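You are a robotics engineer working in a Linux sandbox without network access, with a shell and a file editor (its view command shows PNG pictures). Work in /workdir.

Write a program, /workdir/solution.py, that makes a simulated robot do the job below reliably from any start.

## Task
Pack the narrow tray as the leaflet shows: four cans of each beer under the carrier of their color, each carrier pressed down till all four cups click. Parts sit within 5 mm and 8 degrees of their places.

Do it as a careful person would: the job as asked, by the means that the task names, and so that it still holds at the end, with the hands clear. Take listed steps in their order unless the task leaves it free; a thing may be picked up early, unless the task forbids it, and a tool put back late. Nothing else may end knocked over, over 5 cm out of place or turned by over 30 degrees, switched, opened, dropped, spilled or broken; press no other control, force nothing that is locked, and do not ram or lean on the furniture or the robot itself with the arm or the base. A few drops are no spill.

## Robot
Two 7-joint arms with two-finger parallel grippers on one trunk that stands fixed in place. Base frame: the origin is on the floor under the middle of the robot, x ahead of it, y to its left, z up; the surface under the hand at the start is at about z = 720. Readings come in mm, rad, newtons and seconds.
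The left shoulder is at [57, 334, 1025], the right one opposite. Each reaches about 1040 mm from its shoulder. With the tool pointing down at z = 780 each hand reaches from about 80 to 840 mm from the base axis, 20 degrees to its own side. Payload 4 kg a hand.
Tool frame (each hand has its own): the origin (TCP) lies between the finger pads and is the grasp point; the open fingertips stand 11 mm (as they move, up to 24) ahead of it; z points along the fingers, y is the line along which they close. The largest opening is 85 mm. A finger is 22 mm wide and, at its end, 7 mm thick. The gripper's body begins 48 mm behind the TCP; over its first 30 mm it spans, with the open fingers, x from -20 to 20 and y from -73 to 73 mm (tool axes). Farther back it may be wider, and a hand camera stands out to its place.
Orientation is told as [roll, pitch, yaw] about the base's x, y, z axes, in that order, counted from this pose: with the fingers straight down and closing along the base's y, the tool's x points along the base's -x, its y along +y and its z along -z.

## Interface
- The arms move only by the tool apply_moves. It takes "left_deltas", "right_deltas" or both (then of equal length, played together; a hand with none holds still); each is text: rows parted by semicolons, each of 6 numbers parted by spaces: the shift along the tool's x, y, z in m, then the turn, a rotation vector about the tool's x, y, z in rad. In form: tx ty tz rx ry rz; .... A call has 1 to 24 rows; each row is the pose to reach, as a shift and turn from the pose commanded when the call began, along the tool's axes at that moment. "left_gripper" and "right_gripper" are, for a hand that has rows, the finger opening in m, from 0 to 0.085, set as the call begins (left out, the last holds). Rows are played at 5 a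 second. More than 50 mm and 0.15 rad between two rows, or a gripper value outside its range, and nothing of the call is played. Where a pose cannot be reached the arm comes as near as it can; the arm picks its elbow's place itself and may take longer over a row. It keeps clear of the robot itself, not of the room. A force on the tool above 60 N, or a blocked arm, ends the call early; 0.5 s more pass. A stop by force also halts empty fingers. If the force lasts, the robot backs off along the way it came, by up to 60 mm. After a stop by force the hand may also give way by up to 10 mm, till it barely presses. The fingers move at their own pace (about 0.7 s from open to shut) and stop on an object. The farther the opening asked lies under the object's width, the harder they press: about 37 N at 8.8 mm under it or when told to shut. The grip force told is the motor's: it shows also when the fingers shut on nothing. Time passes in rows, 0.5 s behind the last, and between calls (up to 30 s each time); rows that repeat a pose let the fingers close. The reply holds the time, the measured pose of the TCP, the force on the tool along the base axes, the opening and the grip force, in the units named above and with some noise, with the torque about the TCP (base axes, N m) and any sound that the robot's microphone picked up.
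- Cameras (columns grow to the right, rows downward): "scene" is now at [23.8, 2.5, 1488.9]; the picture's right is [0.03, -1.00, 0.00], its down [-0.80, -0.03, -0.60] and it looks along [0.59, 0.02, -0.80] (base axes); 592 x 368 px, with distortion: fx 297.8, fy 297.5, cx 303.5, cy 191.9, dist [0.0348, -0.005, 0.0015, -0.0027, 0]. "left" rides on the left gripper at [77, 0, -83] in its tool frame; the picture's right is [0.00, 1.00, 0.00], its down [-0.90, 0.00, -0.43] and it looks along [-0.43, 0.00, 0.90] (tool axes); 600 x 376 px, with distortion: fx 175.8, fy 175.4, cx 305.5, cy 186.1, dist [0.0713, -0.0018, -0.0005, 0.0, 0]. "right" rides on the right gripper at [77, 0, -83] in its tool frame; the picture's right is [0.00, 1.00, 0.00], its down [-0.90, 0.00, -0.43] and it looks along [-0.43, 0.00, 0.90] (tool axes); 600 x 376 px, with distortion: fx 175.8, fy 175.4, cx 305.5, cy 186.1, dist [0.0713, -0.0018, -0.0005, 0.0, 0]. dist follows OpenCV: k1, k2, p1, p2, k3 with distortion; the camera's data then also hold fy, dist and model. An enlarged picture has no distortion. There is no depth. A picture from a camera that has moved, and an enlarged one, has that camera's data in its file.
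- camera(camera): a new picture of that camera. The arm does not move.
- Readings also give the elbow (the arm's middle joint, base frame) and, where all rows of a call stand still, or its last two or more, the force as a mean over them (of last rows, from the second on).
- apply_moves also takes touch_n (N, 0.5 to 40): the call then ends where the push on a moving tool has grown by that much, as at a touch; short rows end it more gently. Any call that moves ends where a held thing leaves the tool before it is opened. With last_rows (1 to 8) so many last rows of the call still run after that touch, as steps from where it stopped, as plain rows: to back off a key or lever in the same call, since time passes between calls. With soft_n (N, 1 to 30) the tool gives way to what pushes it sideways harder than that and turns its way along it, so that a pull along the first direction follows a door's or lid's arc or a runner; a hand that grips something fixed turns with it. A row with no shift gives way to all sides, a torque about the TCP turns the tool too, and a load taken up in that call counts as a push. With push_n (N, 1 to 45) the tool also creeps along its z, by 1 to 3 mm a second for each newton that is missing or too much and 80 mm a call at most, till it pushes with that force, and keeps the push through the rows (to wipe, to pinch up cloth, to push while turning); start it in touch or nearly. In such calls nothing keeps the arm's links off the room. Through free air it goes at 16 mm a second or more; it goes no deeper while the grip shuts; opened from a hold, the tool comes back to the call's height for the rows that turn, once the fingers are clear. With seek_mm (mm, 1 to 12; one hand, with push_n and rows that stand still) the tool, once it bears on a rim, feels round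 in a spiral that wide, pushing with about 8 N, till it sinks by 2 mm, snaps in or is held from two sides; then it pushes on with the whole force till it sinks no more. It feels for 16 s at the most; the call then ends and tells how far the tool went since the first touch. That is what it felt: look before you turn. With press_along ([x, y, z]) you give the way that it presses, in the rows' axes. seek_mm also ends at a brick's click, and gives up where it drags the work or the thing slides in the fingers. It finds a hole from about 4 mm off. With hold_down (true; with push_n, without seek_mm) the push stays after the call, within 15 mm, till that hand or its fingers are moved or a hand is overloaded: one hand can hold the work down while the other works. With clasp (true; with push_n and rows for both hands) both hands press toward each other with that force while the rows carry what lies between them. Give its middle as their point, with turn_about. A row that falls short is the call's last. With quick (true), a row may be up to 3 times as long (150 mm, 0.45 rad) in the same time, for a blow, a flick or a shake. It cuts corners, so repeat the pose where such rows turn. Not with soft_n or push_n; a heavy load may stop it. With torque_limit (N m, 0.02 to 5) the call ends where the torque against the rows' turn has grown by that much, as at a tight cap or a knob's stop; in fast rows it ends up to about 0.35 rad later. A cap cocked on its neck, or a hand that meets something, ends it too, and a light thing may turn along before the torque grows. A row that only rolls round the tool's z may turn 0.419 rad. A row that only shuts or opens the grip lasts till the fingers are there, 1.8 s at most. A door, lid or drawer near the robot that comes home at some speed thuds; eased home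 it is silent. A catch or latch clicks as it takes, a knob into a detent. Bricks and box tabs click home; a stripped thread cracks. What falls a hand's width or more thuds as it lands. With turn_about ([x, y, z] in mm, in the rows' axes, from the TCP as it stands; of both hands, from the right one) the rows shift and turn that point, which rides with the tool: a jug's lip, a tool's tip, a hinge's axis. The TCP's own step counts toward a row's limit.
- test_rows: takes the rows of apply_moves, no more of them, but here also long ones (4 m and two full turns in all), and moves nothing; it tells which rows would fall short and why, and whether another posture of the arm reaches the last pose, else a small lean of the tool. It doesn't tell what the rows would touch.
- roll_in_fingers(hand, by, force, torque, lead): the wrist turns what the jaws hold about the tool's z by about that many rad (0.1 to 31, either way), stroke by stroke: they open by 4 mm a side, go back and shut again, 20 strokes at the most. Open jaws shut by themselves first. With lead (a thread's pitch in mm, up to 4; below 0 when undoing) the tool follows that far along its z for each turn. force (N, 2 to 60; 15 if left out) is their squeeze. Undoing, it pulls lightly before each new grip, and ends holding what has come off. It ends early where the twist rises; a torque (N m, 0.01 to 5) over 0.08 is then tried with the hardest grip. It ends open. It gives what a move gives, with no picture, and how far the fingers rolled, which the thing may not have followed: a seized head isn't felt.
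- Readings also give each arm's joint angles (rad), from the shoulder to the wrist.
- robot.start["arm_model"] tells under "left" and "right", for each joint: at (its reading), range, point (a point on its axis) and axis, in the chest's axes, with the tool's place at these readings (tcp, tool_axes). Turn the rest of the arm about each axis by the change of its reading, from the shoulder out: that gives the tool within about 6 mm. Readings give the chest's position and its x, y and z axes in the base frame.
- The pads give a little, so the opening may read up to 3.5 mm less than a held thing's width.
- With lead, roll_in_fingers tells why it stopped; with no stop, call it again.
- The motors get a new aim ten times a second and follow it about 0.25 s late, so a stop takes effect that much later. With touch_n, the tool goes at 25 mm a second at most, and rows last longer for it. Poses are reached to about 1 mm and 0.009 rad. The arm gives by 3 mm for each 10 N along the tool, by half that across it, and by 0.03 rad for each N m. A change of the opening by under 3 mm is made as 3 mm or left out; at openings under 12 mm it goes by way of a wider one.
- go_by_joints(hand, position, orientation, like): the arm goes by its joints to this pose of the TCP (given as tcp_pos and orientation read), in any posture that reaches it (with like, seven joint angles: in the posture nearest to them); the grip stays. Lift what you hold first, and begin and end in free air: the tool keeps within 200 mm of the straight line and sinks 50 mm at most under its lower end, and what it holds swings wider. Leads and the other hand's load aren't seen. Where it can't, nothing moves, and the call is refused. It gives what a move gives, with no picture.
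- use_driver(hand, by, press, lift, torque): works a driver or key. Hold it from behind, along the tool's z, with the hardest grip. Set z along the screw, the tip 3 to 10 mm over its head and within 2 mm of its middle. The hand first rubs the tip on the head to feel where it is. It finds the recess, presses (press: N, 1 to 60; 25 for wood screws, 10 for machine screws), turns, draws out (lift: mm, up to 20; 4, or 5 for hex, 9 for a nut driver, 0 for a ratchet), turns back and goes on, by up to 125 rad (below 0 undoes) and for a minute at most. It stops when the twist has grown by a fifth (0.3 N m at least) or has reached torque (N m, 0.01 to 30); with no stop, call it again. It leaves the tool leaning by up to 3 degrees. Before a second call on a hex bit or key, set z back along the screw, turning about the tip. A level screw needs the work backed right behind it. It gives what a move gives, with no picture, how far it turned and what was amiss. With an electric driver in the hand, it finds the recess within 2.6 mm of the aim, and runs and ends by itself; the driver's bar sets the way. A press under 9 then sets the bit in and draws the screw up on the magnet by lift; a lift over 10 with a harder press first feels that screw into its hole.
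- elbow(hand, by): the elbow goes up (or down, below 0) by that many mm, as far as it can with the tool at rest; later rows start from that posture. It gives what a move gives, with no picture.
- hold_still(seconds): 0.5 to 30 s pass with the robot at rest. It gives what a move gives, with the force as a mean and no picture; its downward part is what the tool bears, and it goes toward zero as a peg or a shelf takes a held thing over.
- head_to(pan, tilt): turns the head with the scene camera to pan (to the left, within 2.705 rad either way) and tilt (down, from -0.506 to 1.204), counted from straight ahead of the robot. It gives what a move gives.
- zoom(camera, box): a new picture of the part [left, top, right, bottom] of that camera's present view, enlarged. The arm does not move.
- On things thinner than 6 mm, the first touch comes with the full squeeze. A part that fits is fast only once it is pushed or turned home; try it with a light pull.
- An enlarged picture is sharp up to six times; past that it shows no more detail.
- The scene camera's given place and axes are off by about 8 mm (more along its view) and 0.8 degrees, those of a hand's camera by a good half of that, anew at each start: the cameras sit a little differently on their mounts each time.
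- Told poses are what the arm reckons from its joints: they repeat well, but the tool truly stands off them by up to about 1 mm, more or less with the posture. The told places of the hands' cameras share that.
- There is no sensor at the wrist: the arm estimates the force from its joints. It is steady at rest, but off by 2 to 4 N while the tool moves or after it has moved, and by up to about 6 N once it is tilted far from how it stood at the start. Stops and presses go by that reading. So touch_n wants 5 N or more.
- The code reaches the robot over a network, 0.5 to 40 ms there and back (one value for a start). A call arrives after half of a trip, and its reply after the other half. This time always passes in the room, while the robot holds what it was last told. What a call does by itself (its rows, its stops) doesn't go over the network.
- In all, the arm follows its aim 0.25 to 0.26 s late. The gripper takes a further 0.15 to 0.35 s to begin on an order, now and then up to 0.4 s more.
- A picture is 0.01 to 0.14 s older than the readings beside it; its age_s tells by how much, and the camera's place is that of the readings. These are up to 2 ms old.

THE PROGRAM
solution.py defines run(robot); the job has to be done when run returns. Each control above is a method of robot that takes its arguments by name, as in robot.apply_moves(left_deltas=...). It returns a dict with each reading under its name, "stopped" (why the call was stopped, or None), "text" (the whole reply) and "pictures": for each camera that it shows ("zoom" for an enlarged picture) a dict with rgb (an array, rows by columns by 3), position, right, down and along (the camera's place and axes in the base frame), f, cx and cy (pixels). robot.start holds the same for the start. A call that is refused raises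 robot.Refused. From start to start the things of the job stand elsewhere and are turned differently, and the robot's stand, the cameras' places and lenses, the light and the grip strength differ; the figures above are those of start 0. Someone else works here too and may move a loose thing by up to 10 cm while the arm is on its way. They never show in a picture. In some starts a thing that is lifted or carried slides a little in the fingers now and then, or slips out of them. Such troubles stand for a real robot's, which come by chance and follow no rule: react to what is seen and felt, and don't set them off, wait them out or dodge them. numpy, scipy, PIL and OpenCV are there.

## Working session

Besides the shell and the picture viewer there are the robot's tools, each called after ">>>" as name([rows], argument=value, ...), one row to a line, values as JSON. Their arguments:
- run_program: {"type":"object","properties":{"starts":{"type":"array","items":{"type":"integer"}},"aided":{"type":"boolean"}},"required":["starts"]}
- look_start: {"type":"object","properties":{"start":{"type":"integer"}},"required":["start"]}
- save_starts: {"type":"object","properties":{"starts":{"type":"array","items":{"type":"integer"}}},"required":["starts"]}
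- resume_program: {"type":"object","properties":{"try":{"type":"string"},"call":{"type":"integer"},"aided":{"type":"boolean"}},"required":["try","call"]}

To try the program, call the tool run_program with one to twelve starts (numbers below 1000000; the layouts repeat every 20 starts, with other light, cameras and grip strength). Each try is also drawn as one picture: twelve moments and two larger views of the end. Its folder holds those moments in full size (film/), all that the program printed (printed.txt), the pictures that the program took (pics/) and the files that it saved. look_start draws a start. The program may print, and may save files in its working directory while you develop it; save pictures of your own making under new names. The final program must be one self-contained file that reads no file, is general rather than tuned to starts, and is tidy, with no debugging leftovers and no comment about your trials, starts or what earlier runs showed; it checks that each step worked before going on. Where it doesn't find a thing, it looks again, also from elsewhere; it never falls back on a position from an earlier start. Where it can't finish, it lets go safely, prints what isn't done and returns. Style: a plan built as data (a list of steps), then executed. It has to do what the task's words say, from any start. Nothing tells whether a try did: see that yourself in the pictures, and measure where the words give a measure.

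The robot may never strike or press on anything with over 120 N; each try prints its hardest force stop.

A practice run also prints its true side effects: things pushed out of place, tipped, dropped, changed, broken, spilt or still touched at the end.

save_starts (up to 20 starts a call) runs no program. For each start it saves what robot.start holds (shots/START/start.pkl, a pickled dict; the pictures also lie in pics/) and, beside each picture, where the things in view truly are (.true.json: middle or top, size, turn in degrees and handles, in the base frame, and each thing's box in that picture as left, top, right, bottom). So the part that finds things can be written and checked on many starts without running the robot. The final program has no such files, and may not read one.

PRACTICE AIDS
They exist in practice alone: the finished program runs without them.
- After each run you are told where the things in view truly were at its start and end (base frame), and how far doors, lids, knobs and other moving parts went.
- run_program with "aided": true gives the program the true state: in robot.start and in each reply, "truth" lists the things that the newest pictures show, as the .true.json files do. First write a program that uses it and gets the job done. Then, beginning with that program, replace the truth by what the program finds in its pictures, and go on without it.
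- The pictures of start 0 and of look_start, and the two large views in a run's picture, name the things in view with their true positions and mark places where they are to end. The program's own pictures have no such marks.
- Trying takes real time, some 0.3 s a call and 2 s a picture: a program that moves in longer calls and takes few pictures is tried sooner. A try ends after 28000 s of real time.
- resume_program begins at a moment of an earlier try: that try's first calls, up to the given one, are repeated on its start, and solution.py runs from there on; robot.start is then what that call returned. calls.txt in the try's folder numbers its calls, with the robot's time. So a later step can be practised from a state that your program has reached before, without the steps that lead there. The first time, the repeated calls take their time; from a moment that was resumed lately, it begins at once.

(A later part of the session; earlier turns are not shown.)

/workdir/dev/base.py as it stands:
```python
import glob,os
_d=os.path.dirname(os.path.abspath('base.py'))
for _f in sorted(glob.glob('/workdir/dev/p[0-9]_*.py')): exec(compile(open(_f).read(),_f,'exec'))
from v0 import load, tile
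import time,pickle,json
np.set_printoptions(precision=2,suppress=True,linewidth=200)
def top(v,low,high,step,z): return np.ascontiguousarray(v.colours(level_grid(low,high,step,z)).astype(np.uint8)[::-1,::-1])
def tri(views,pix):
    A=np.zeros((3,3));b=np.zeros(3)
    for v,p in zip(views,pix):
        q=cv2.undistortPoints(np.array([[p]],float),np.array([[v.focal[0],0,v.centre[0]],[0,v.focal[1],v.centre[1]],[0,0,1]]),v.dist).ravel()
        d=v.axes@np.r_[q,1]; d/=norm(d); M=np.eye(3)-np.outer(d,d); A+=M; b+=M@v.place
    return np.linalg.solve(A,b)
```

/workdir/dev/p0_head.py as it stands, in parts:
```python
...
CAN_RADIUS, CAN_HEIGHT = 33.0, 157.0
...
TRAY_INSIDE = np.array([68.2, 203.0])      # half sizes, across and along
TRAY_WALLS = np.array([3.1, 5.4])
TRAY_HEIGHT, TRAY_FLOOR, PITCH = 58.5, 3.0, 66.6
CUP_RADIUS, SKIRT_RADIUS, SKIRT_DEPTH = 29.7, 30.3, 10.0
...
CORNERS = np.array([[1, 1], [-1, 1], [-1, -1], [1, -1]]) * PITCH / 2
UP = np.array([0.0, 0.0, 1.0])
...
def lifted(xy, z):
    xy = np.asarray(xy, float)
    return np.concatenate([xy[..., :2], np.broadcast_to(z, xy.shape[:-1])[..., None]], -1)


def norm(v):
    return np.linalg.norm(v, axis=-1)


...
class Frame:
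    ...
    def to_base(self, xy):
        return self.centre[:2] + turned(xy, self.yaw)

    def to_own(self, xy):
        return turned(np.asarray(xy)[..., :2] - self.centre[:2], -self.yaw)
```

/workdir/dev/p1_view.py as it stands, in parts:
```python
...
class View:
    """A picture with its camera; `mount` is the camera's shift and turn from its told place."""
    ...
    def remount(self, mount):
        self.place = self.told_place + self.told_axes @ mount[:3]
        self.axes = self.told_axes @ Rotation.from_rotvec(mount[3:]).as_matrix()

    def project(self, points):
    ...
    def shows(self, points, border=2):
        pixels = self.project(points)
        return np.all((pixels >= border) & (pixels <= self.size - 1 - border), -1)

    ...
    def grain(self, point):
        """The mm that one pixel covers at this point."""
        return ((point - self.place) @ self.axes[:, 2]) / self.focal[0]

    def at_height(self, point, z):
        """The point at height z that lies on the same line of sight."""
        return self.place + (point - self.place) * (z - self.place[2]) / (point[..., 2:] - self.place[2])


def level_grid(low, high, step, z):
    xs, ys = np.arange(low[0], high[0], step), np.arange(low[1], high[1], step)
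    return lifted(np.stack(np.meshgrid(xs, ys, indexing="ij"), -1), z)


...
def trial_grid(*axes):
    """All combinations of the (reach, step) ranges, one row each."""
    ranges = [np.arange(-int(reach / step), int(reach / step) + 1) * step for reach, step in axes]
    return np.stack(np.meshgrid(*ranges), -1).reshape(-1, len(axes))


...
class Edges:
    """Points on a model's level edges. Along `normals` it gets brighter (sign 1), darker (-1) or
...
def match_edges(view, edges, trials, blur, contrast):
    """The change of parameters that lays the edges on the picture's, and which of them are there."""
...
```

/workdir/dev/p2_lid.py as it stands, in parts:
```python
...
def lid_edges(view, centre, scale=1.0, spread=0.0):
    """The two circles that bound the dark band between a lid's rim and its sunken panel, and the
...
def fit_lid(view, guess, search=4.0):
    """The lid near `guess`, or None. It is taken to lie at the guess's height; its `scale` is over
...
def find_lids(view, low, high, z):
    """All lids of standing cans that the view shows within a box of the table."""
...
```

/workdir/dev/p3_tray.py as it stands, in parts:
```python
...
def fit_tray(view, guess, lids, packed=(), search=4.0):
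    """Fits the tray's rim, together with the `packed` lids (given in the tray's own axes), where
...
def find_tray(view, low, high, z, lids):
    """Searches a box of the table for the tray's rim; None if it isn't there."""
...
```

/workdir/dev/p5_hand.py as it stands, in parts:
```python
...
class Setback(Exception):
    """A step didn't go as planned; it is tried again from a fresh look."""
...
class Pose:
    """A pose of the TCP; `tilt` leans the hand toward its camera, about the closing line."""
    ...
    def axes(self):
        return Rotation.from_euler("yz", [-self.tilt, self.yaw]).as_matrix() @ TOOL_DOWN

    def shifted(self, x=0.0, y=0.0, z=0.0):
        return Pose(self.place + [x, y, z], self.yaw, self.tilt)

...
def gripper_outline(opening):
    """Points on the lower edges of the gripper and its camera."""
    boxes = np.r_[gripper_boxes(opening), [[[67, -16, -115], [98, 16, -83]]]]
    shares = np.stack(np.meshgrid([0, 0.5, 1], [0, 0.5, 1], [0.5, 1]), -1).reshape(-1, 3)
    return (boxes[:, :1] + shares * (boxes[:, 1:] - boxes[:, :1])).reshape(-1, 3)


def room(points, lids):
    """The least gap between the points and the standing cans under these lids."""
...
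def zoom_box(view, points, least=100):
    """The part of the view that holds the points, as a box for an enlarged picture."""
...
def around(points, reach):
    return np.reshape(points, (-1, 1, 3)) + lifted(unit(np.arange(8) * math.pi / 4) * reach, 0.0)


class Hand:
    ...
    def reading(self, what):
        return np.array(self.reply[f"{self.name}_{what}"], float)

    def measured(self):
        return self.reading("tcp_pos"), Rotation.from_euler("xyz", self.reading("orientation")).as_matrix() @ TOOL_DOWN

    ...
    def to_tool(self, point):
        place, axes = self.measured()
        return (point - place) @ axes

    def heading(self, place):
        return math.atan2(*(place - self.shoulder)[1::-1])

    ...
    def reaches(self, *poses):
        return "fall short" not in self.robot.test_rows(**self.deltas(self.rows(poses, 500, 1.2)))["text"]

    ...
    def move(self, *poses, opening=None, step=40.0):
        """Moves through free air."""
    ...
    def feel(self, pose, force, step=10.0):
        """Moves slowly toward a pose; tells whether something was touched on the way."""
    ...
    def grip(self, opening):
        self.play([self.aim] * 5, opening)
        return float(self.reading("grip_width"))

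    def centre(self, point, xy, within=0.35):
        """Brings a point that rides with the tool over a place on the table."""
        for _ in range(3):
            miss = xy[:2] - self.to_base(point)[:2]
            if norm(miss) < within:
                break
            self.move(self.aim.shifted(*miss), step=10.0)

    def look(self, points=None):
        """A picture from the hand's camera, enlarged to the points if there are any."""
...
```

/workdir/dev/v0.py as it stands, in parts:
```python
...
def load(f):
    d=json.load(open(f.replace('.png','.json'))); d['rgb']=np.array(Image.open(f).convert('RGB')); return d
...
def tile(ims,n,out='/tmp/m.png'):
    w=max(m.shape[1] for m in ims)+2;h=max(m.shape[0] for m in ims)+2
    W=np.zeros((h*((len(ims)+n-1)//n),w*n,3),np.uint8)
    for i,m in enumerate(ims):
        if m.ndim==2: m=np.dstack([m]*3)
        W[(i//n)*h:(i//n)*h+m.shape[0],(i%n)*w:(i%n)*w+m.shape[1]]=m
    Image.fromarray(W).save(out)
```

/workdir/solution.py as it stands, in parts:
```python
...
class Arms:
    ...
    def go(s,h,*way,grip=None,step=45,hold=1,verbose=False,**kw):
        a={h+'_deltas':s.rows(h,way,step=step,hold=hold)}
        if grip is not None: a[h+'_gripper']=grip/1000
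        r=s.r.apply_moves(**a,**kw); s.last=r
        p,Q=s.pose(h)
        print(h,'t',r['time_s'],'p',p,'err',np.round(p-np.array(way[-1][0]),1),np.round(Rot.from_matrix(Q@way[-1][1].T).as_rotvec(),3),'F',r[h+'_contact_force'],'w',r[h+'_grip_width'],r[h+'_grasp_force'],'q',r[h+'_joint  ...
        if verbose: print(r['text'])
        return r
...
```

```bash
cd /workdir/dev; sed -i 's/58.5, 3.0, 66.6/57.7, 3.0, 66.6/' p0_head.py
cat > p6_cell.py <<'E'

# ---------------------------------------------------------------- the workplace

NOMINAL_TABLE = 720.0
TABLE_LOW, TABLE_HIGH = np.array([170.0, -700.0]), np.array([920.0, 700.0])
EASY_JOINTS = [-1.3, 0.48, -1.4, 1.5, 0.47, 1.58, 2.65]


def slot_place(column, row):
    """A can's place in the tray's own axes; columns count from the left, rows from the back."""
    return np.array([0.5 - row, 2.5 - column]) * PITCH


def adjust_cameras(sightings, mounts, z):
    """Finds the cameras' mounts and the lids' height for which all sightings of a lid agree."""
    places, owners = [], []
    for _, _, lid in sightings:
        gaps = [norm(lid.centre[:2] - place) for place in places]
        if min(gaps, default=1e9) > 40:
            places.append(lid.centre[:2])
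        owners.append(int(np.argmin([norm(lid.centre[:2] - place) for place in places])))
    names = list(mounts)
    cameras = np.array([names.index(name) for name, _, _ in sightings])
    told_places = np.array([view.told_place for _, view, _ in sightings])
    told_axes = np.array([view.told_axes for _, view, _ in sightings])
    rays = np.array([(lid.centre - view.place) @ view.axes for _, view, lid in sightings])
    leeway = np.r_[np.tile([8.0] * 3 + [0.015] * 3, 3), 10.0] / 0.3
    expected = np.r_[np.zeros(18), NOMINAL_TABLE + CAN_HEIGHT]

    def misses(values):
        own = values[:18].reshape(3, 6)[cameras]
        origins = told_places + np.einsum("nij,nj->ni", told_axes, own[:, :3])
        ways = np.einsum("nij,nj->ni", told_axes, Rotation.from_rotvec(own[:, 3:]).apply(rays))
        hits = origins + ways * ((values[18] - origins[:, 2]) / ways[:, 2])[:, None]
        return np.r_[(hits[:, :2] - values[19:].reshape(-1, 2)[owners]).ravel(), (values[:19] - expected) / leeway]

    values = np.r_[np.concatenate([mounts[name] for name in names]), z, np.ravel(places)]
    for loss, scale in (("soft_l1", 1.0), ("cauchy", 0.5)):
        values = least_squares(misses, values, loss=loss, f_scale=scale, x_scale="jac").x
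    errors = norm(misses(values)[:-19].reshape(-1, 2))
    agreeing = {name: int((errors[cameras == i] < 1.0).sum()) for i, name in enumerate(names)}
    debug("adjust", len(errors), agreeing, "median", np.median(errors), "max", errors.max(), "z", values[18], values[:18].reshape(3, 6) * ([1] * 3 + [57.3] * 3))
    return dict(zip(names, values[:18].reshape(3, 6))), values[18], agreeing


class Workplace:
    """The hands, the head camera and what was last seen of the cans and the tray."""

    def __init__(self, robot):
        self.robot = robot
        self.hands = [Hand(robot, "left"), Hand(robot, "right")]
        self.table, self.head_mount, self.head = NOMINAL_TABLE, np.zeros(6), None
        self.cans, self.tray = [], None

    @property
    def lid_level(self):
        return self.table + CAN_HEIGHT

    def lids(self, without=None):
        return [can.centre for can in self.cans if can is not without]

    def in_tray(self, point):
        return self.tray is not None and bool(np.all(np.abs(self.tray.to_own(point)) < TRAY_INSIDE))

    def packed(self, without=None):
        """The places of the cans in the tray, in the tray's own axes."""
        return [self.tray.to_own(lid) for lid in self.lids(without) if self.in_tray(lid)]

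    def can_at(self, own):
        near = [can for can in self.cans if norm(self.tray.to_own(can.centre) - own) < CAN_RADIUS]
        return near[0] if near else None

    def rest_pose(self, hand):
        return Pose(np.array([400.0, hand.side * 500.0, self.table + 380]), hand.side * 0.2)

    def park(self, hand):
        rest = self.rest_pose(hand)
        if norm(hand.aim.place - rest.place) > 5:
            if hand.aim.place[2] < self.lid_level + 55:
                hand.move(hand.aim.at(self.lid_level + 70), step=25.0)
            hand.move(rest, step=48.0)

    def make_ready(self):
        """Brings the arms, in a posture with room to turn the wrists, out of the head camera's way."""
        for hand in self.hands:
            rest = self.rest_pose(hand)
            hand.move(hand.aim.at(rest.place[2]), opening=85.0)
            hand.reply = self.robot.go_by_joints(hand=hand.name, position=rest.place.tolist(),
                                                 orientation=[0.0, 0.0, rest.yaw], like=EASY_JOINTS)
            hand.aim = rest
        self.robot.head_to(pan=0.0, tilt=0.96)
        self.head = View(self.robot.camera(camera="scene")["pictures"]["scene"])

    def overlook(self, points):
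        """An enlarged picture of these points from the head camera."""
        self.head.remount(self.head_mount)
        return View(self.robot.zoom(camera="scene", box=zoom_box(self.head, points))["pictures"]["zoom"], self.head_mount)

    def sweep(self, z):
        """Enlarged pictures that cover the whole table, each with its box."""
        size = (TABLE_HIGH - TABLE_LOW) / (2, 3)
        for cell in np.ndindex(2, 3):
            low, high = TABLE_LOW + size * cell - 35, TABLE_LOW + size * cell + size + 35
            yield self.overlook(level_grid(low, high + 1, 20.0, z)), low, high

    def note_lids(self, found, view, low, high):
        """Adds the view's lids to those found; a lid in the tray stands higher by the tray's floor."""
        for lid in find_lids(view, low, high, self.lid_level):
            if self.in_tray(lid.centre):
                lid.centre = view.at_height(lid.centre, self.lid_level + TRAY_FLOOR)
            if all(norm(lid.centre - other.centre) > 40 for other in found):
                found.append(lid)

    def calibration_poses(self, hand, middle):
        offset, lens_axes = hand.lens_on_tool
        for turn, tilt, distance in ((-0.45, 0, 240), (0.2, 0.45, 260), (0.8, 0, 300), (1.4, -0.4, 240),
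                                     (1.6, 0.4, 260), (2.0, 0, 220), (2.55, 0, 280)):
            pose = Pose(middle, hand.heading(middle) + hand.side * turn, tilt)
            pose.place = middle - pose.axes @ (offset + distance * lens_axes[:, 2])
            if hand.slack(pose) > 0:
                yield pose

    def calibrate(self):
        """Looks at the standing cans from many sides to learn how each camera truly sits."""
        for view, low, high in self.sweep(self.lid_level):
            self.note_lids(self.cans, view, low, high)
        views = []
        for hand in self.hands:
            own = np.array([lid for lid in self.lids() if hand.side * (lid[1] - np.mean(self.lids(), 0)[1]) > 0])
            if len(own) < 3:
                raise Setback(f"too few cans are seen on the {hand.name}")
            middle = own.mean(0)
            nearest = own[np.argsort(norm(own - middle))[:5]]
            views.append(("scene", self.overlook(around(own, 50))))
            for pose in self.calibration_poses(hand, middle):
                if hand.reaches(pose):
                    hand.move(pose)
                    views.append((hand.name, hand.look(around(nearest, 40))))
            self.park(hand)
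        mounts, z = {name: np.zeros(6) for name in ("left", "right", "scene")}, self.lid_level
        low, high = np.min(self.lids(), 0)[:2] - 70, np.max(self.lids(), 0)[:2] + 70
        for _ in range(2):
            sightings = [(name, view, lid) for name, view in views for lid in find_lids(view, low, high, z)
                         if lid.share > 0.85]
            mounts, z, agreeing = adjust_cameras(sightings, mounts, z)
            for name, view in views:
                view.remount(mounts[name])
        if min(agreeing.values()) < 7:
            raise Setback("the cameras' views of the cans don't agree")
        self.table, self.head_mount = z - CAN_HEIGHT, mounts["scene"]
        for hand in self.hands:
            hand.mount = mounts[hand.name]

    def tray_outline(self):
        corners = self.tray.to_base(np.sign(CORNERS) * (TRAY_INSIDE + 20))
        return np.r_[lifted(corners, self.tray.centre[2] - 15), lifted(corners, self.lid_level + 10)]

    def search_tray(self):
        rim, low, high = self.table + TRAY_HEIGHT, np.array([340.0, -260.0]), np.array([760.0, 260.0])
        view = self.overlook(level_grid(low - (80, 200), high + (80, 200), 20.0, rim))
        self.tray = find_tray(view, low, high, rim, self.lids())
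        if not self.tray:
            raise Setback("the tray isn't seen")

    def survey(self, expected=12):
        """With the hands out of the way, finds the tray and all standing cans anew."""
        for hand in self.hands:
            self.park(hand)
        for attempt in range(2):
            if attempt or not self.tray:
                self.search_tray()
            view, found = self.overlook(self.tray_outline()), []
            outline = self.tray_outline()[:, :2]
            self.note_lids(found, view, outline.min(0) - 30, outline.max(0) + 30)
            tray, share = fit_tray(view, self.tray, [can.centre for can in found] + [
                lid for lid in self.lids() if not self.in_tray(lid)], search=8.0)
            debug("survey tray", tray.centre, math.degrees(tray.yaw), share)
            if share > 0.6:
                break
        else:
            raise Setback("the tray isn't seen")
        self.tray = tray
        for side in (1, -1):
            loose = [lid for lid in self.lids() if not self.in_tray(lid) and side * tray.to_own(lid)[1] > 0]
            if loose:
                points = around(loose, 60).reshape(-1, 3)
                self.note_lids(found, self.overlook(points), points.min(0)[:2], points.max(0)[:2])
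        if len(found) < expected:
            for view, low, high in self.sweep(self.lid_level):
                self.note_lids(found, view, low, high)
        self.cans = found
        debug("survey cans", len(found), " ".join("%s%s" % (c.colour[0], self.tray.to_own(c.centre).round(1) if self.in_tray(c.centre) else c.centre[:2].round()) for c in found))

E
cat > p7_cans.py <<'E'

# ---------------------------------------------------------------- moving cans

CARRY_RISE = CAN_HEIGHT + 22
WIDE_OPEN, JUST_OPEN, CAN_GRIP = 85.0, 73.0, 54.0


@dataclass
class Grasp:
    """How a hand holds a can: the lid's middle and the can's upward axis, in the tool's axes."""
    hand: Hand
    lid: np.ndarray
    axis: np.ndarray

    @property
    def foot(self):
        return self.lid - CAN_HEIGHT * self.axis


def best_pose(hand, lid, others, depth, tilt, opening, wanted_room, yaws):
    """The best way to have the fingers round the can under `lid`, as (cost, pose), or None."""
    outline, options = gripper_outline(opening), []
    others = [other for other in others if norm(other - lid) < 200]
    for yaw in yaws:
        pose = Pose(lid - depth * UP, yaw, tilt)
        slack = min(hand.slack(pose), hand.slack(pose.shifted(z=CARRY_RISE)))
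        gap = room(pose.place + outline @ pose.axes.T, others) if slack > 0 else 0
        if gap > 2:
            options.append((max(0, 25 - slack) / 10 + 6 * max(0, 1 - gap / wanted_room)
                            + 0.3 * abs(yaw - hand.heading(lid) - 0.2 * hand.side), pose))
    return min(options, key=lambda option: option[0], default=None)


def plan_transfers(place, can, target):
    """Ways to take a can to the target lid position, as (cost, hand, pick pose, set-down pose)."""
    others, plans = place.lids(without=can), []
    yaws = place.tray.yaw + np.radians(np.arange(-180, 181, 7.5))
    cramped = place.in_tray(can.centre)
    for hand in place.hands:
        for tilt in np.radians([0, 8, 14, 20, 25, 30]):
            for depth in (17.0, 14.0, 11.0, 8.0):
                pick = best_pose(hand, can.centre, others, depth, tilt, *((JUST_OPEN, 4) if cramped else (WIDE_OPEN, 10)), yaws)
                drop = pick and best_pose(hand, target, others, depth, tilt, JUST_OPEN, 4, yaws)
                if drop:
                    plans.append((pick[0] + drop[0] + 6 * tilt + (17 - depth) / 4, hand, pick[1], drop[1]))
    return sorted(plans, key=lambda plan: plan[0])


def choose_transfer(place, cans, target):
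    plans = sorted(((*plan, can) for can in cans for plan in plan_transfers(place, can, target)), key=lambda plan: plan[0])
    for cost, hand, pick, drop, can in plans[:12]:
        if hand.reaches(pick.shifted(z=80), pick, pick.shifted(z=CARRY_RISE), drop.shifted(z=CARRY_RISE), drop):
            debug("plan", hand.name, can.centre, "cost %.1f yaws %.0f %.0f tilt %.0f depth %.0f" % (cost, math.degrees(pick.yaw), math.degrees(drop.yaw), math.degrees(pick.tilt), can.centre[2] - pick.place[2]))
            return hand, can, pick, drop
    return None


def pick_can(place, hand, can, pose):
    """Closes the fingers on a can, having seen that it and its neighbours still stand as surveyed."""
    hand.move(pose.shifted(z=75), opening=JUST_OPEN if place.in_tray(can.centre) else WIDE_OPEN)
    view = hand.look(around(can.centre, 100))
    seen = find_lids(view, can.centre[:2] - 130, can.centre[:2] + 130, can.centre[2])
    own = [lid for lid in seen if norm(lid.centre - can.centre) < 8]
    debug("hover", [(l.centre - can.centre, round(l.scale, 3), l.colour) for l in own], len(seen))
    if not own or any(min(norm(lid.centre - known) for known in place.lids()) > 10 for lid in seen):
        raise Setback("the cans don't stand as they did")
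    pose = pose.shifted(*(own[0].centre - can.centre))
    hand.move(pose.shifted(z=40))
    if hand.feel(pose, 8.0):
        raise Setback("the fingers met something on the way down to the can")
    lid = fit_lid(hand.look(around(own[0].centre, 45)), own[0].centre)
    if not lid:
        raise Setback("the can is not between the fingers")
    debug("at can", lid.centre - own[0].centre, lid.scale, hand.reading("tcp_pos") - pose.place)
    hand.centre(np.zeros(3), lid.centre, within=0.8)
    width = hand.grip(CAN_GRIP)
    lid = fit_lid(hand.look(around(lid.centre, 45)), lid.centre)
    if not lid or abs(width - 2 * CAN_RADIUS) > 4:
        raise Setback("the fingers didn't close on the can")
    debug("held", hand.to_tool(lid.centre), lid.scale, width, hand.reading("grasp_force"))
    return Grasp(hand, hand.to_tool(lid.centre), hand.measured()[1].T @ UP), lid.scale


def check_grasp(grasp, scale):
    """Looks how the can hangs in the fingers now."""
    hand = grasp.hand
    expected = hand.to_base(grasp.lid)
    view = hand.look(around(expected, 45))
    lid = fit_lid(view, expected, 8.0)
    if not lid:
        raise Setback("the can has shifted in the fingers")
    seen = hand.to_tool(view.place + (lid.centre - view.place) * scale / lid.scale)
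    debug("in hand", seen - grasp.lid, lid.scale, lid.share, hand.reading("contact_force"))
    if norm(seen - grasp.lid) > 0.7:
        grasp.lid = seen


def roomiest_spot(slot, packed):
    """The spot near a slot, in the tray's own axes, where a can goes down clear of walls and cans."""
    spots = slot + trial_grid((5, 0.25), (5, 0.25))
    gaps = (TRAY_INSIDE - CAN_RADIUS - np.abs(spots)).min(1)
    for other in packed:
        gaps = np.minimum(gaps, norm(spots - other) - 2 * CAN_RADIUS)
    return spots[(np.minimum(gaps, 3.0) - 0.1 * norm(spots - slot)).argmax()]


def set_can(place, grasp, can, slot, pose):
    """Lowers the held can into its slot, from above the cans that stand round it, and lets go."""
    hand, packed = grasp.hand, place.packed(without=can)
    target = lifted(place.tray.to_base(slot), place.tray.centre[2])
    view = hand.look(np.r_[around(target, 150)[0], around(lifted(target, place.lid_level), 110)[0]])
    tray, share = fit_tray(view, place.tray, place.lids(without=can) + [hand.to_base(grasp.lid)], packed)
    debug("over slot", tray.centre - place.tray.centre, math.degrees(tray.yaw - place.tray.yaw), share)
    if share < 0.55 or norm(tray.to_base(slot) - target[:2]) > 5:
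        raise Setback("the tray doesn't lie as it did")
    floor = place.table + TRAY_FLOOR
    spot = tray.to_base(roomiest_spot(slot, packed))

    def lower(z, force, step=10.0):
        return hand.feel(hand.aim.shifted(z=z - hand.to_base(grasp.foot)[2]), force, step)

    beside = any(norm(other - slot) < 1.2 * PITCH for other in packed)
    for level in ([place.lid_level + 2] if beside else []) + [tray.centre[2] + 6, floor + 4]:
        hand.centre(grasp.foot, spot)
        touched = lower(level, 8.0)
        debug(" lower", touched, tray.to_own(hand.to_base(grasp.foot)) - slot, tray.to_own(hand.to_base(grasp.lid)) - slot, hand.to_base(grasp.foot)[2], hand.reading("contact_force"))
        if touched:
            raise Setback("the can met something on the way down")
    hand.centre((grasp.foot + grasp.lid) / 2, tray.to_base(slot), within=0.25)
    touched = lower(floor - 5, 6.0, 1.5)
    debug(" set", touched, tray.to_own(hand.to_base(grasp.foot)) - slot, tray.to_own(hand.to_base(grasp.lid)) - slot, hand.to_base(grasp.foot)[2] - floor, hand.reading("contact_force"))
    if not touched:
        raise Setback("the can didn't reach the tray's floor")
    hand.grip(JUST_OPEN)
    hand.move(hand.aim.shifted(z=60), step=12.0)


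def pack_can(place, colour, column, row):
    slot = slot_place(column, row)
    for attempt in range(3):
        place.survey() if attempt or not place.tray else None
        there = place.can_at(slot)
        if there:
            debug("RESULT", column, row, there.colour, place.tray.to_own(there.centre) - slot)
            return
        loose = [can for can in place.cans if can.colour == colour and not place.in_tray(can.centre)]
        left = [can for can in loose if place.tray.to_own(can.centre)[1] > 0]
        target = lifted(place.tray.to_base(slot), place.lid_level + TRAY_FLOOR)
        hand, can, pick, drop = choose_transfer(place, left or loose, target)
        grasp, scale = pick_can(place, hand, can, pick)
        hand.move(hand.aim.shifted(z=CARRY_RISE), step=30.0)
        hand.move(drop.shifted(z=CARRY_RISE))
        check_grasp(grasp, scale)
        set_can(place, grasp, can, slot, drop)

E
cat > m1.py <<'E'

def debug(*a):
    print(*[round(float(x), 3) if isinstance(x, (float, np.floating)) else x for x in a])

def run(robot):
    np.set_printoptions(precision=2, suppress=True, linewidth=200)
    place = Workplace(robot)
    place.make_ready()
    place.calibrate()
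    for column in range(6):
        for row in range(2):
            pack_can(place, ("orange", "blue", "white")[column // 2], column, row)
    import pickle
    pickle.dump((place.table, place.head_mount, [h.mount for h in place.hands]), open("cal.pkl", "wb"))
E
cat p[0-9]_*.py m1.py > ../solution.py; python3 -c "import sys; sys.path.insert(0,'..'); import solution"
```

```text
(no output)
```

>>> run_program(starts=[0], aided=true)

```text
start 0: the program crashed; ended at 48 s after 58 calls; force stops 0; side effects: none; picture: runs/008_start0/film.png
truly, at the start (base frame, mm): 
truly, at the end (base frame, mm): 
adjust 20 {'left': 8, 'right': 11, 'scene': 1} median 0.059 max 0.261 z 877.598 [[-1.01  4.65  2.39  0.84 -0.05  0.04]
 [ 0.48 -4.54  5.58  0.09 -0.69 -0.3 ]
 [-0.05  0.99 -0.08 -0.14 -0.01 -0.06]]
adjust 21 {'left': 6, 'right': 12, 'scene': 3} median 0.05 max 0.279 z 878.078 [[-1.29  4.5   3.85  0.72  0.07 -0.05]
 [ 0.25 -4.2   4.6   0.13 -0.61 -0.28]
 [-2.49 -1.41 14.12  0.12 -0.33 -0.61]]
Traceback (most recent call last):
  File "solution.py", line 990, in run
    place.calibrate()
    ~~~~~~~~~~~~~~~^^
  File "solution.py", line 782, in calibrate
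    raise Setback("the cameras' views of the cans don't agree")
<run_path>.Setback: the cameras' views of the cans don't agree
```

```bash
cd /workdir/dev; wc -l p*.py | tail -1; cat > t11.py <<'E'
exec(open('base.py').read())
import sys
fs=sorted(glob.glob(f'../runs/{sys.argv[1]}/pics/*zoom.png'))[int(sys.argv[2]):int(sys.argv[3])]; ims=[]
for f in fs:
    v=View(load(f)); L=find_lids(v,(250,-600),(850,600),877); im=v.rgb.astype(np.uint8).copy()
    print(f[-12:],' '.join('%s(%.0f %.0f s%.2f %.2f)'%(l.colour[0],*l.centre[:2],l.scale,l.share) for l in L))
    for l in L: cv2.putText(im,'%.2f'%l.share,tuple(v.project(l.centre).astype(int)),0,.7,(255,0,0),2)
    ims.append(cv2.resize(im,None,fx=.65,fy=.65,interpolation=cv2.INTER_AREA))
tile(ims,4)
E
python3 t11.py 008_start0 6 30
```

```text
  981 total
014_zoom.png o(529 279 s1.04 0.86) b(398 304 s1.03 0.87) w(391 439 s1.04 0.85) o(739 364 s1.07 0.79) b(576 427 s1.06 0.80) w(633 292 s1.06 0.80)
017_zoom.png b(571 434 s1.04 0.68) o(525 282 s1.04 0.64) b(391 305 s1.04 0.80) w(634 297 s1.01 0.83)
021_zoom.png b(390 304 s1.03 0.76)
024_zoom.png o(525 280 s1.03 0.92) b(571 432 s1.04 0.63) b(392 303 s1.03 0.88) w(383 438 s1.05 0.62) w(631 296 s1.04 0.63)
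027_zoom.png o(525 279 s1.04 0.94) b(572 433 s1.04 0.89) w(632 295 s1.05 0.86) b(391 302 s1.04 0.79) w(381 439 s1.04 0.82)
031_zoom.png o(526 277 s1.03 0.62) w(632 293 s1.03 0.61)
034_zoom.png o(526 278 s1.04 0.86) w(633 294 s1.04 0.98) b(572 433 s1.02 0.80) b(392 301 s1.04 0.62)
037_zoom.png w(633 295 s1.03 0.97) b(572 432 s1.02 0.82) o(527 279 s1.05 0.73)
040_zoom.png o(414 -288 s1.04 0.86) o(518 -421 s1.03 0.64) b(410 -399 s1.04 0.77) b(663 -299 s1.04 0.67) w(551 -289 s1.04 0.72) w(674 -426 s1.04 0.68)
043_zoom.png o(422 -268 s1.05 0.87) b(420 -382 s1.05 1.00) o(532 -402 s1.04 0.91) w(562 -267 s1.07 0.77)
046_zoom.png o(424 -273 s1.06 0.67) b(423 -386 s1.06 0.62)
050_zoom.png o(425 -277 s1.04 1.00) o(534 -408 s1.06 0.80) b(680 -283 s1.05 0.76) w(564 -275 s1.04 0.88) b(423 -388 s1.03 0.89)
053_zoom.png o(531 -411 s1.04 0.97) b(677 -285 s1.04 0.84) w(561 -277 s1.04 0.99) o(423 -279 s1.03 0.86) b(420 -390 s1.03 0.78)
056_zoom.png w(560 -279 s1.06 0.64) o(419 -281 s1.05 0.61)
060_zoom.png w(557 -278 s1.05 0.99) b(674 -286 s1.05 0.71) w(688 -416 s1.07 0.62) o(527 -413 s1.05 0.66) o(418 -280 s1.04 0.70)
063_zoom.png b(669 -286 s1.04 0.95) w(684 -415 s1.04 0.87) w(554 -278 s1.04 0.83) o(524 -412 s1.04 0.68) o(415 -280 s1.03 0.67) b(413 -392 s1.03 0.60)
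```

View /tmp/m.png

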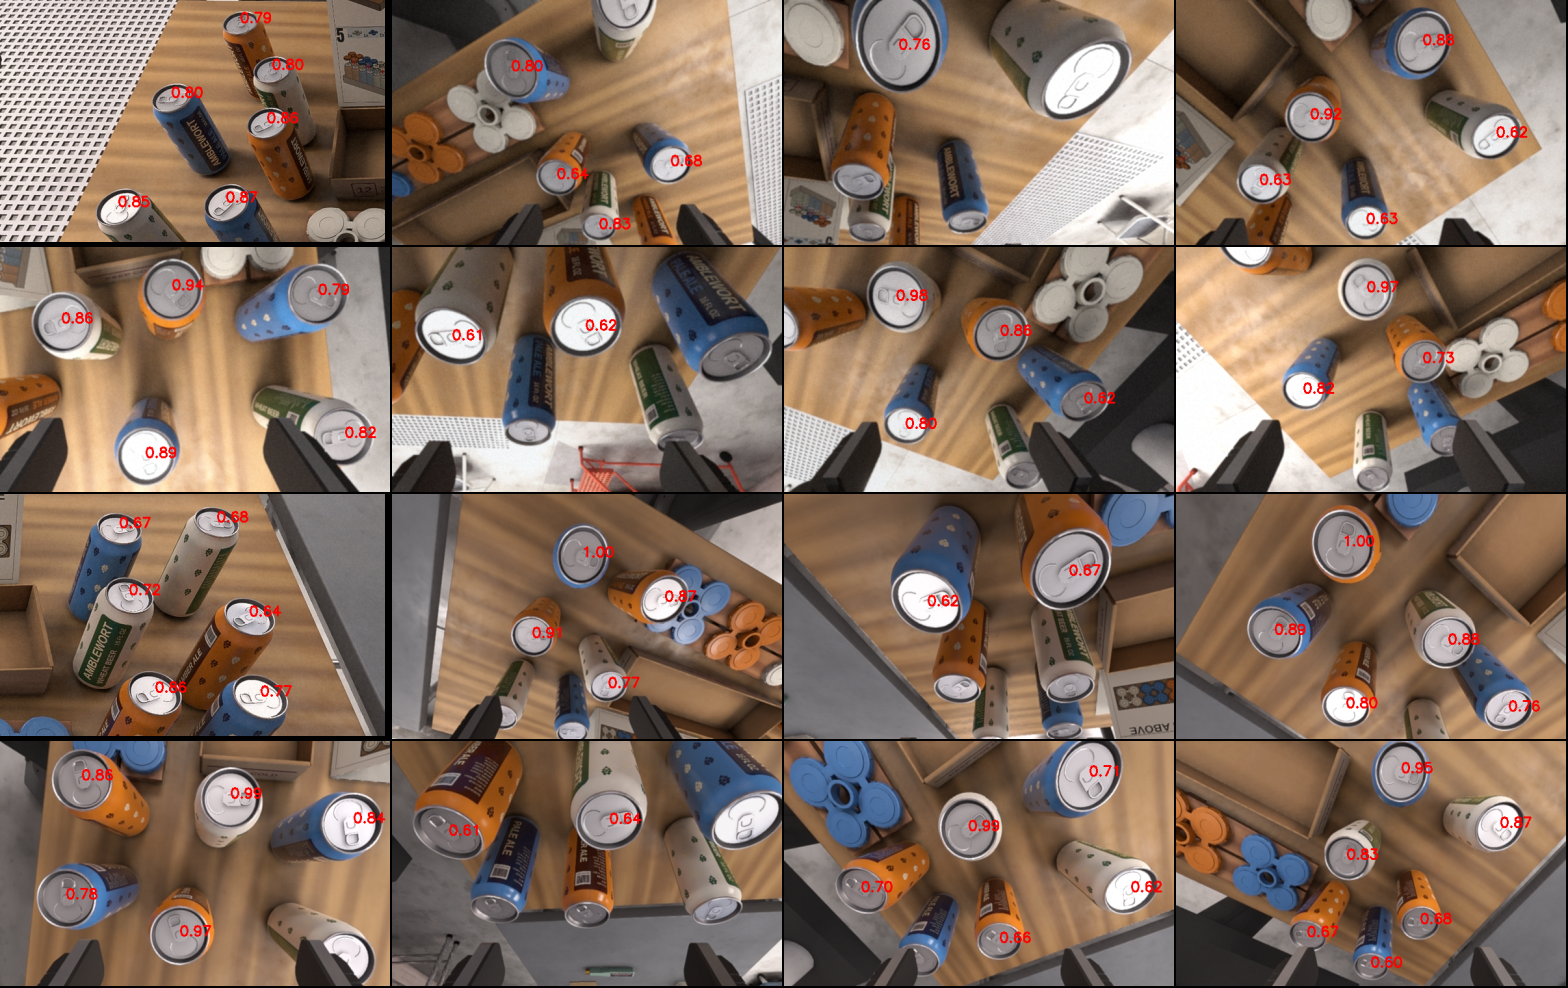

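```bash
cd /workdir/dev; cat > t12.py <<'E'
exec(open('base.py').read())
M=pickle.load(open('mount0.pkl','rb'))
fs=[f'../runs/005_start0/pics/{n}_zoom.png' for n in ('005','008','012','022')]+sorted(glob.glob('../runs/008_start0/pics/*zoom.png'))[15:]
ims=[]
for f in fs:
    v=View(load(f),M['right'])
    for c in ([422.5,-276.5,877.],[557.2,-275.5,877.],[527.4,-405,877.]):
        c=np.array(c)
        if not v.shows(around(c,26)).all(): continue
        blur=max(.3,.9*v.grain(c)); out=[]
        e,band=lid_edges(v,c)
        for sgn in (1,-1):
            vis=e.visible&(e.signs==sgn)
            ch,fd=match_edges(v,Edges(e.points,e.normals,e.signs,e.design[:,:3],vis),trial_grid((3,.5),(3,.5),(2,.5)),blur,.03)
            out.append((ch,fd.sum()/vis.sum()))
        away=(c-v.place)[:2]/(v.place[2]-877); d=out[1][0][:2]-out[0][0][:2]
        print(f[-12:-9],'blur %.2f slope %.2f'%(blur,norm(away)),'rim %.2f panel %.2f'%(RIM_RADIUS+out[0][0][2],PANEL_RADIUS*(1+out[1][0][2]/RIM_RADIUS)),'shift along %.2f'%(d@away/norm(away)),'rimshift %.2f'%(out[0][0][:2]@away/norm(away)),'%.2f %.2f'%(out[0][1],out[1][1]))
        if f[-12:-9] in('012','046','056','043'):
            g=top(v,c[:2]-32,c[:2]+32,.16,877)
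            for p in v.at_height(e.points[e.visible],877): cv2.circle(g,(int((c[1]+32-p[1])/.16),int((c[0]+32-p[0])/.16)),1,(255,0,0),-1)
            ims.append(g)
tile(ims[:8],4)
E
python3 t12.py
```

```text
005 blur 0.30 slope 0.63 rim 25.56 panel 23.25 shift along 1.06 rimshift -0.36 1.00 1.00
008 blur 0.30 slope 1.44 rim 25.24 panel 23.36 shift along 2.12 rimshift -1.31 1.00 0.88
012 blur 0.30 slope 1.40 rim 25.35 panel 23.40 shift along 2.17 rimshift -1.29 0.97 0.82
022 blur 0.30 slope 1.44 rim 25.12 panel 23.34 shift along 2.04 rimshift -2.18 1.00 0.88
043 blur 0.68 slope 0.58 rim 25.53 panel 23.40 shift along 1.21 rimshift -0.83 1.00 1.00
043 blur 0.87 slope 0.79 rim 25.30 panel 23.23 shift along 2.32 rimshift -1.37 1.00 1.00
043 blur 0.76 slope 0.41 rim 25.18 panel 23.26 shift along 1.12 rimshift -0.26 1.00 1.00
046 blur 0.41 slope 0.54 rim 25.53 panel 23.35 shift along 1.04 rimshift -0.10 1.00 1.00
046 blur 0.68 slope 1.39 rim 25.20 panel 23.18 shift along 3.10 rimshift -1.22 1.00 1.00
046 blur 0.69 slope 1.34 rim 25.15 panel 23.21 shift along 2.97 rimshift -1.16 1.00 1.00
050 blur 0.51 slope 0.14 rim 25.51 panel 23.23 shift along 0.28 rimshift -0.36 1.00 1.00
050 blur 0.59 slope 0.41 rim 25.37 panel 23.30 shift along 0.91 rimshift -0.44 1.00 1.00
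050 blur 0.67 slope 0.64 rim 25.53 panel 23.40 shift along 1.41 rimshift -1.00 1.00 1.00
053 blur 0.52 slope 0.57 rim 25.51 panel 23.27 shift along 1.01 rimshift -0.06 1.00 0.90
053 blur 0.52 slope 0.29 rim 25.56 panel 23.33 shift along 0.57 rimshift 0.53 1.00 1.00
053 blur 0.53 slope 0.28 rim 25.49 panel 23.22 shift along 0.59 rimshift -1.22 1.00 1.00
056 blur 0.49 slope 1.04 rim 25.51 panel 23.19 shift along 1.94 rimshift -0.42 1.00 0.81
056 blur 0.47 slope 0.68 rim 25.67 panel 23.33 shift along 1.48 rimshift -0.22 1.00 1.00
056 blur 0.71 slope 1.48 rim 25.31 panel 24.67 shift along 2.21 rimshift -1.24 1.00 0.54
060 blur 0.63 slope 0.84 rim 25.35 panel 23.17 shift along 1.61 rimshift -1.04 1.00 0.82
060 blur 0.55 slope 0.14 rim 25.50 panel 23.25 shift along 0.41 rimshift -0.42 1.00 1.00
060 blur 0.71 slope 0.77 rim 25.30 panel 23.10 shift along 1.78 rimshift -1.31 1.00 0.76
063 blur 0.86 slope 0.90 rim 25.23 panel 23.01 shift along 1.99 rimshift -1.48 0.69 0.75
063 blur 0.71 slope 0.35 rim 25.54 panel 23.15 shift along 1.13 rimshift -0.91 1.00 0.94
063 blur 0.82 slope 0.66 rim 25.26 panel 23.02 shift along 1.78 rimshift -1.32 1.00 0.74
```

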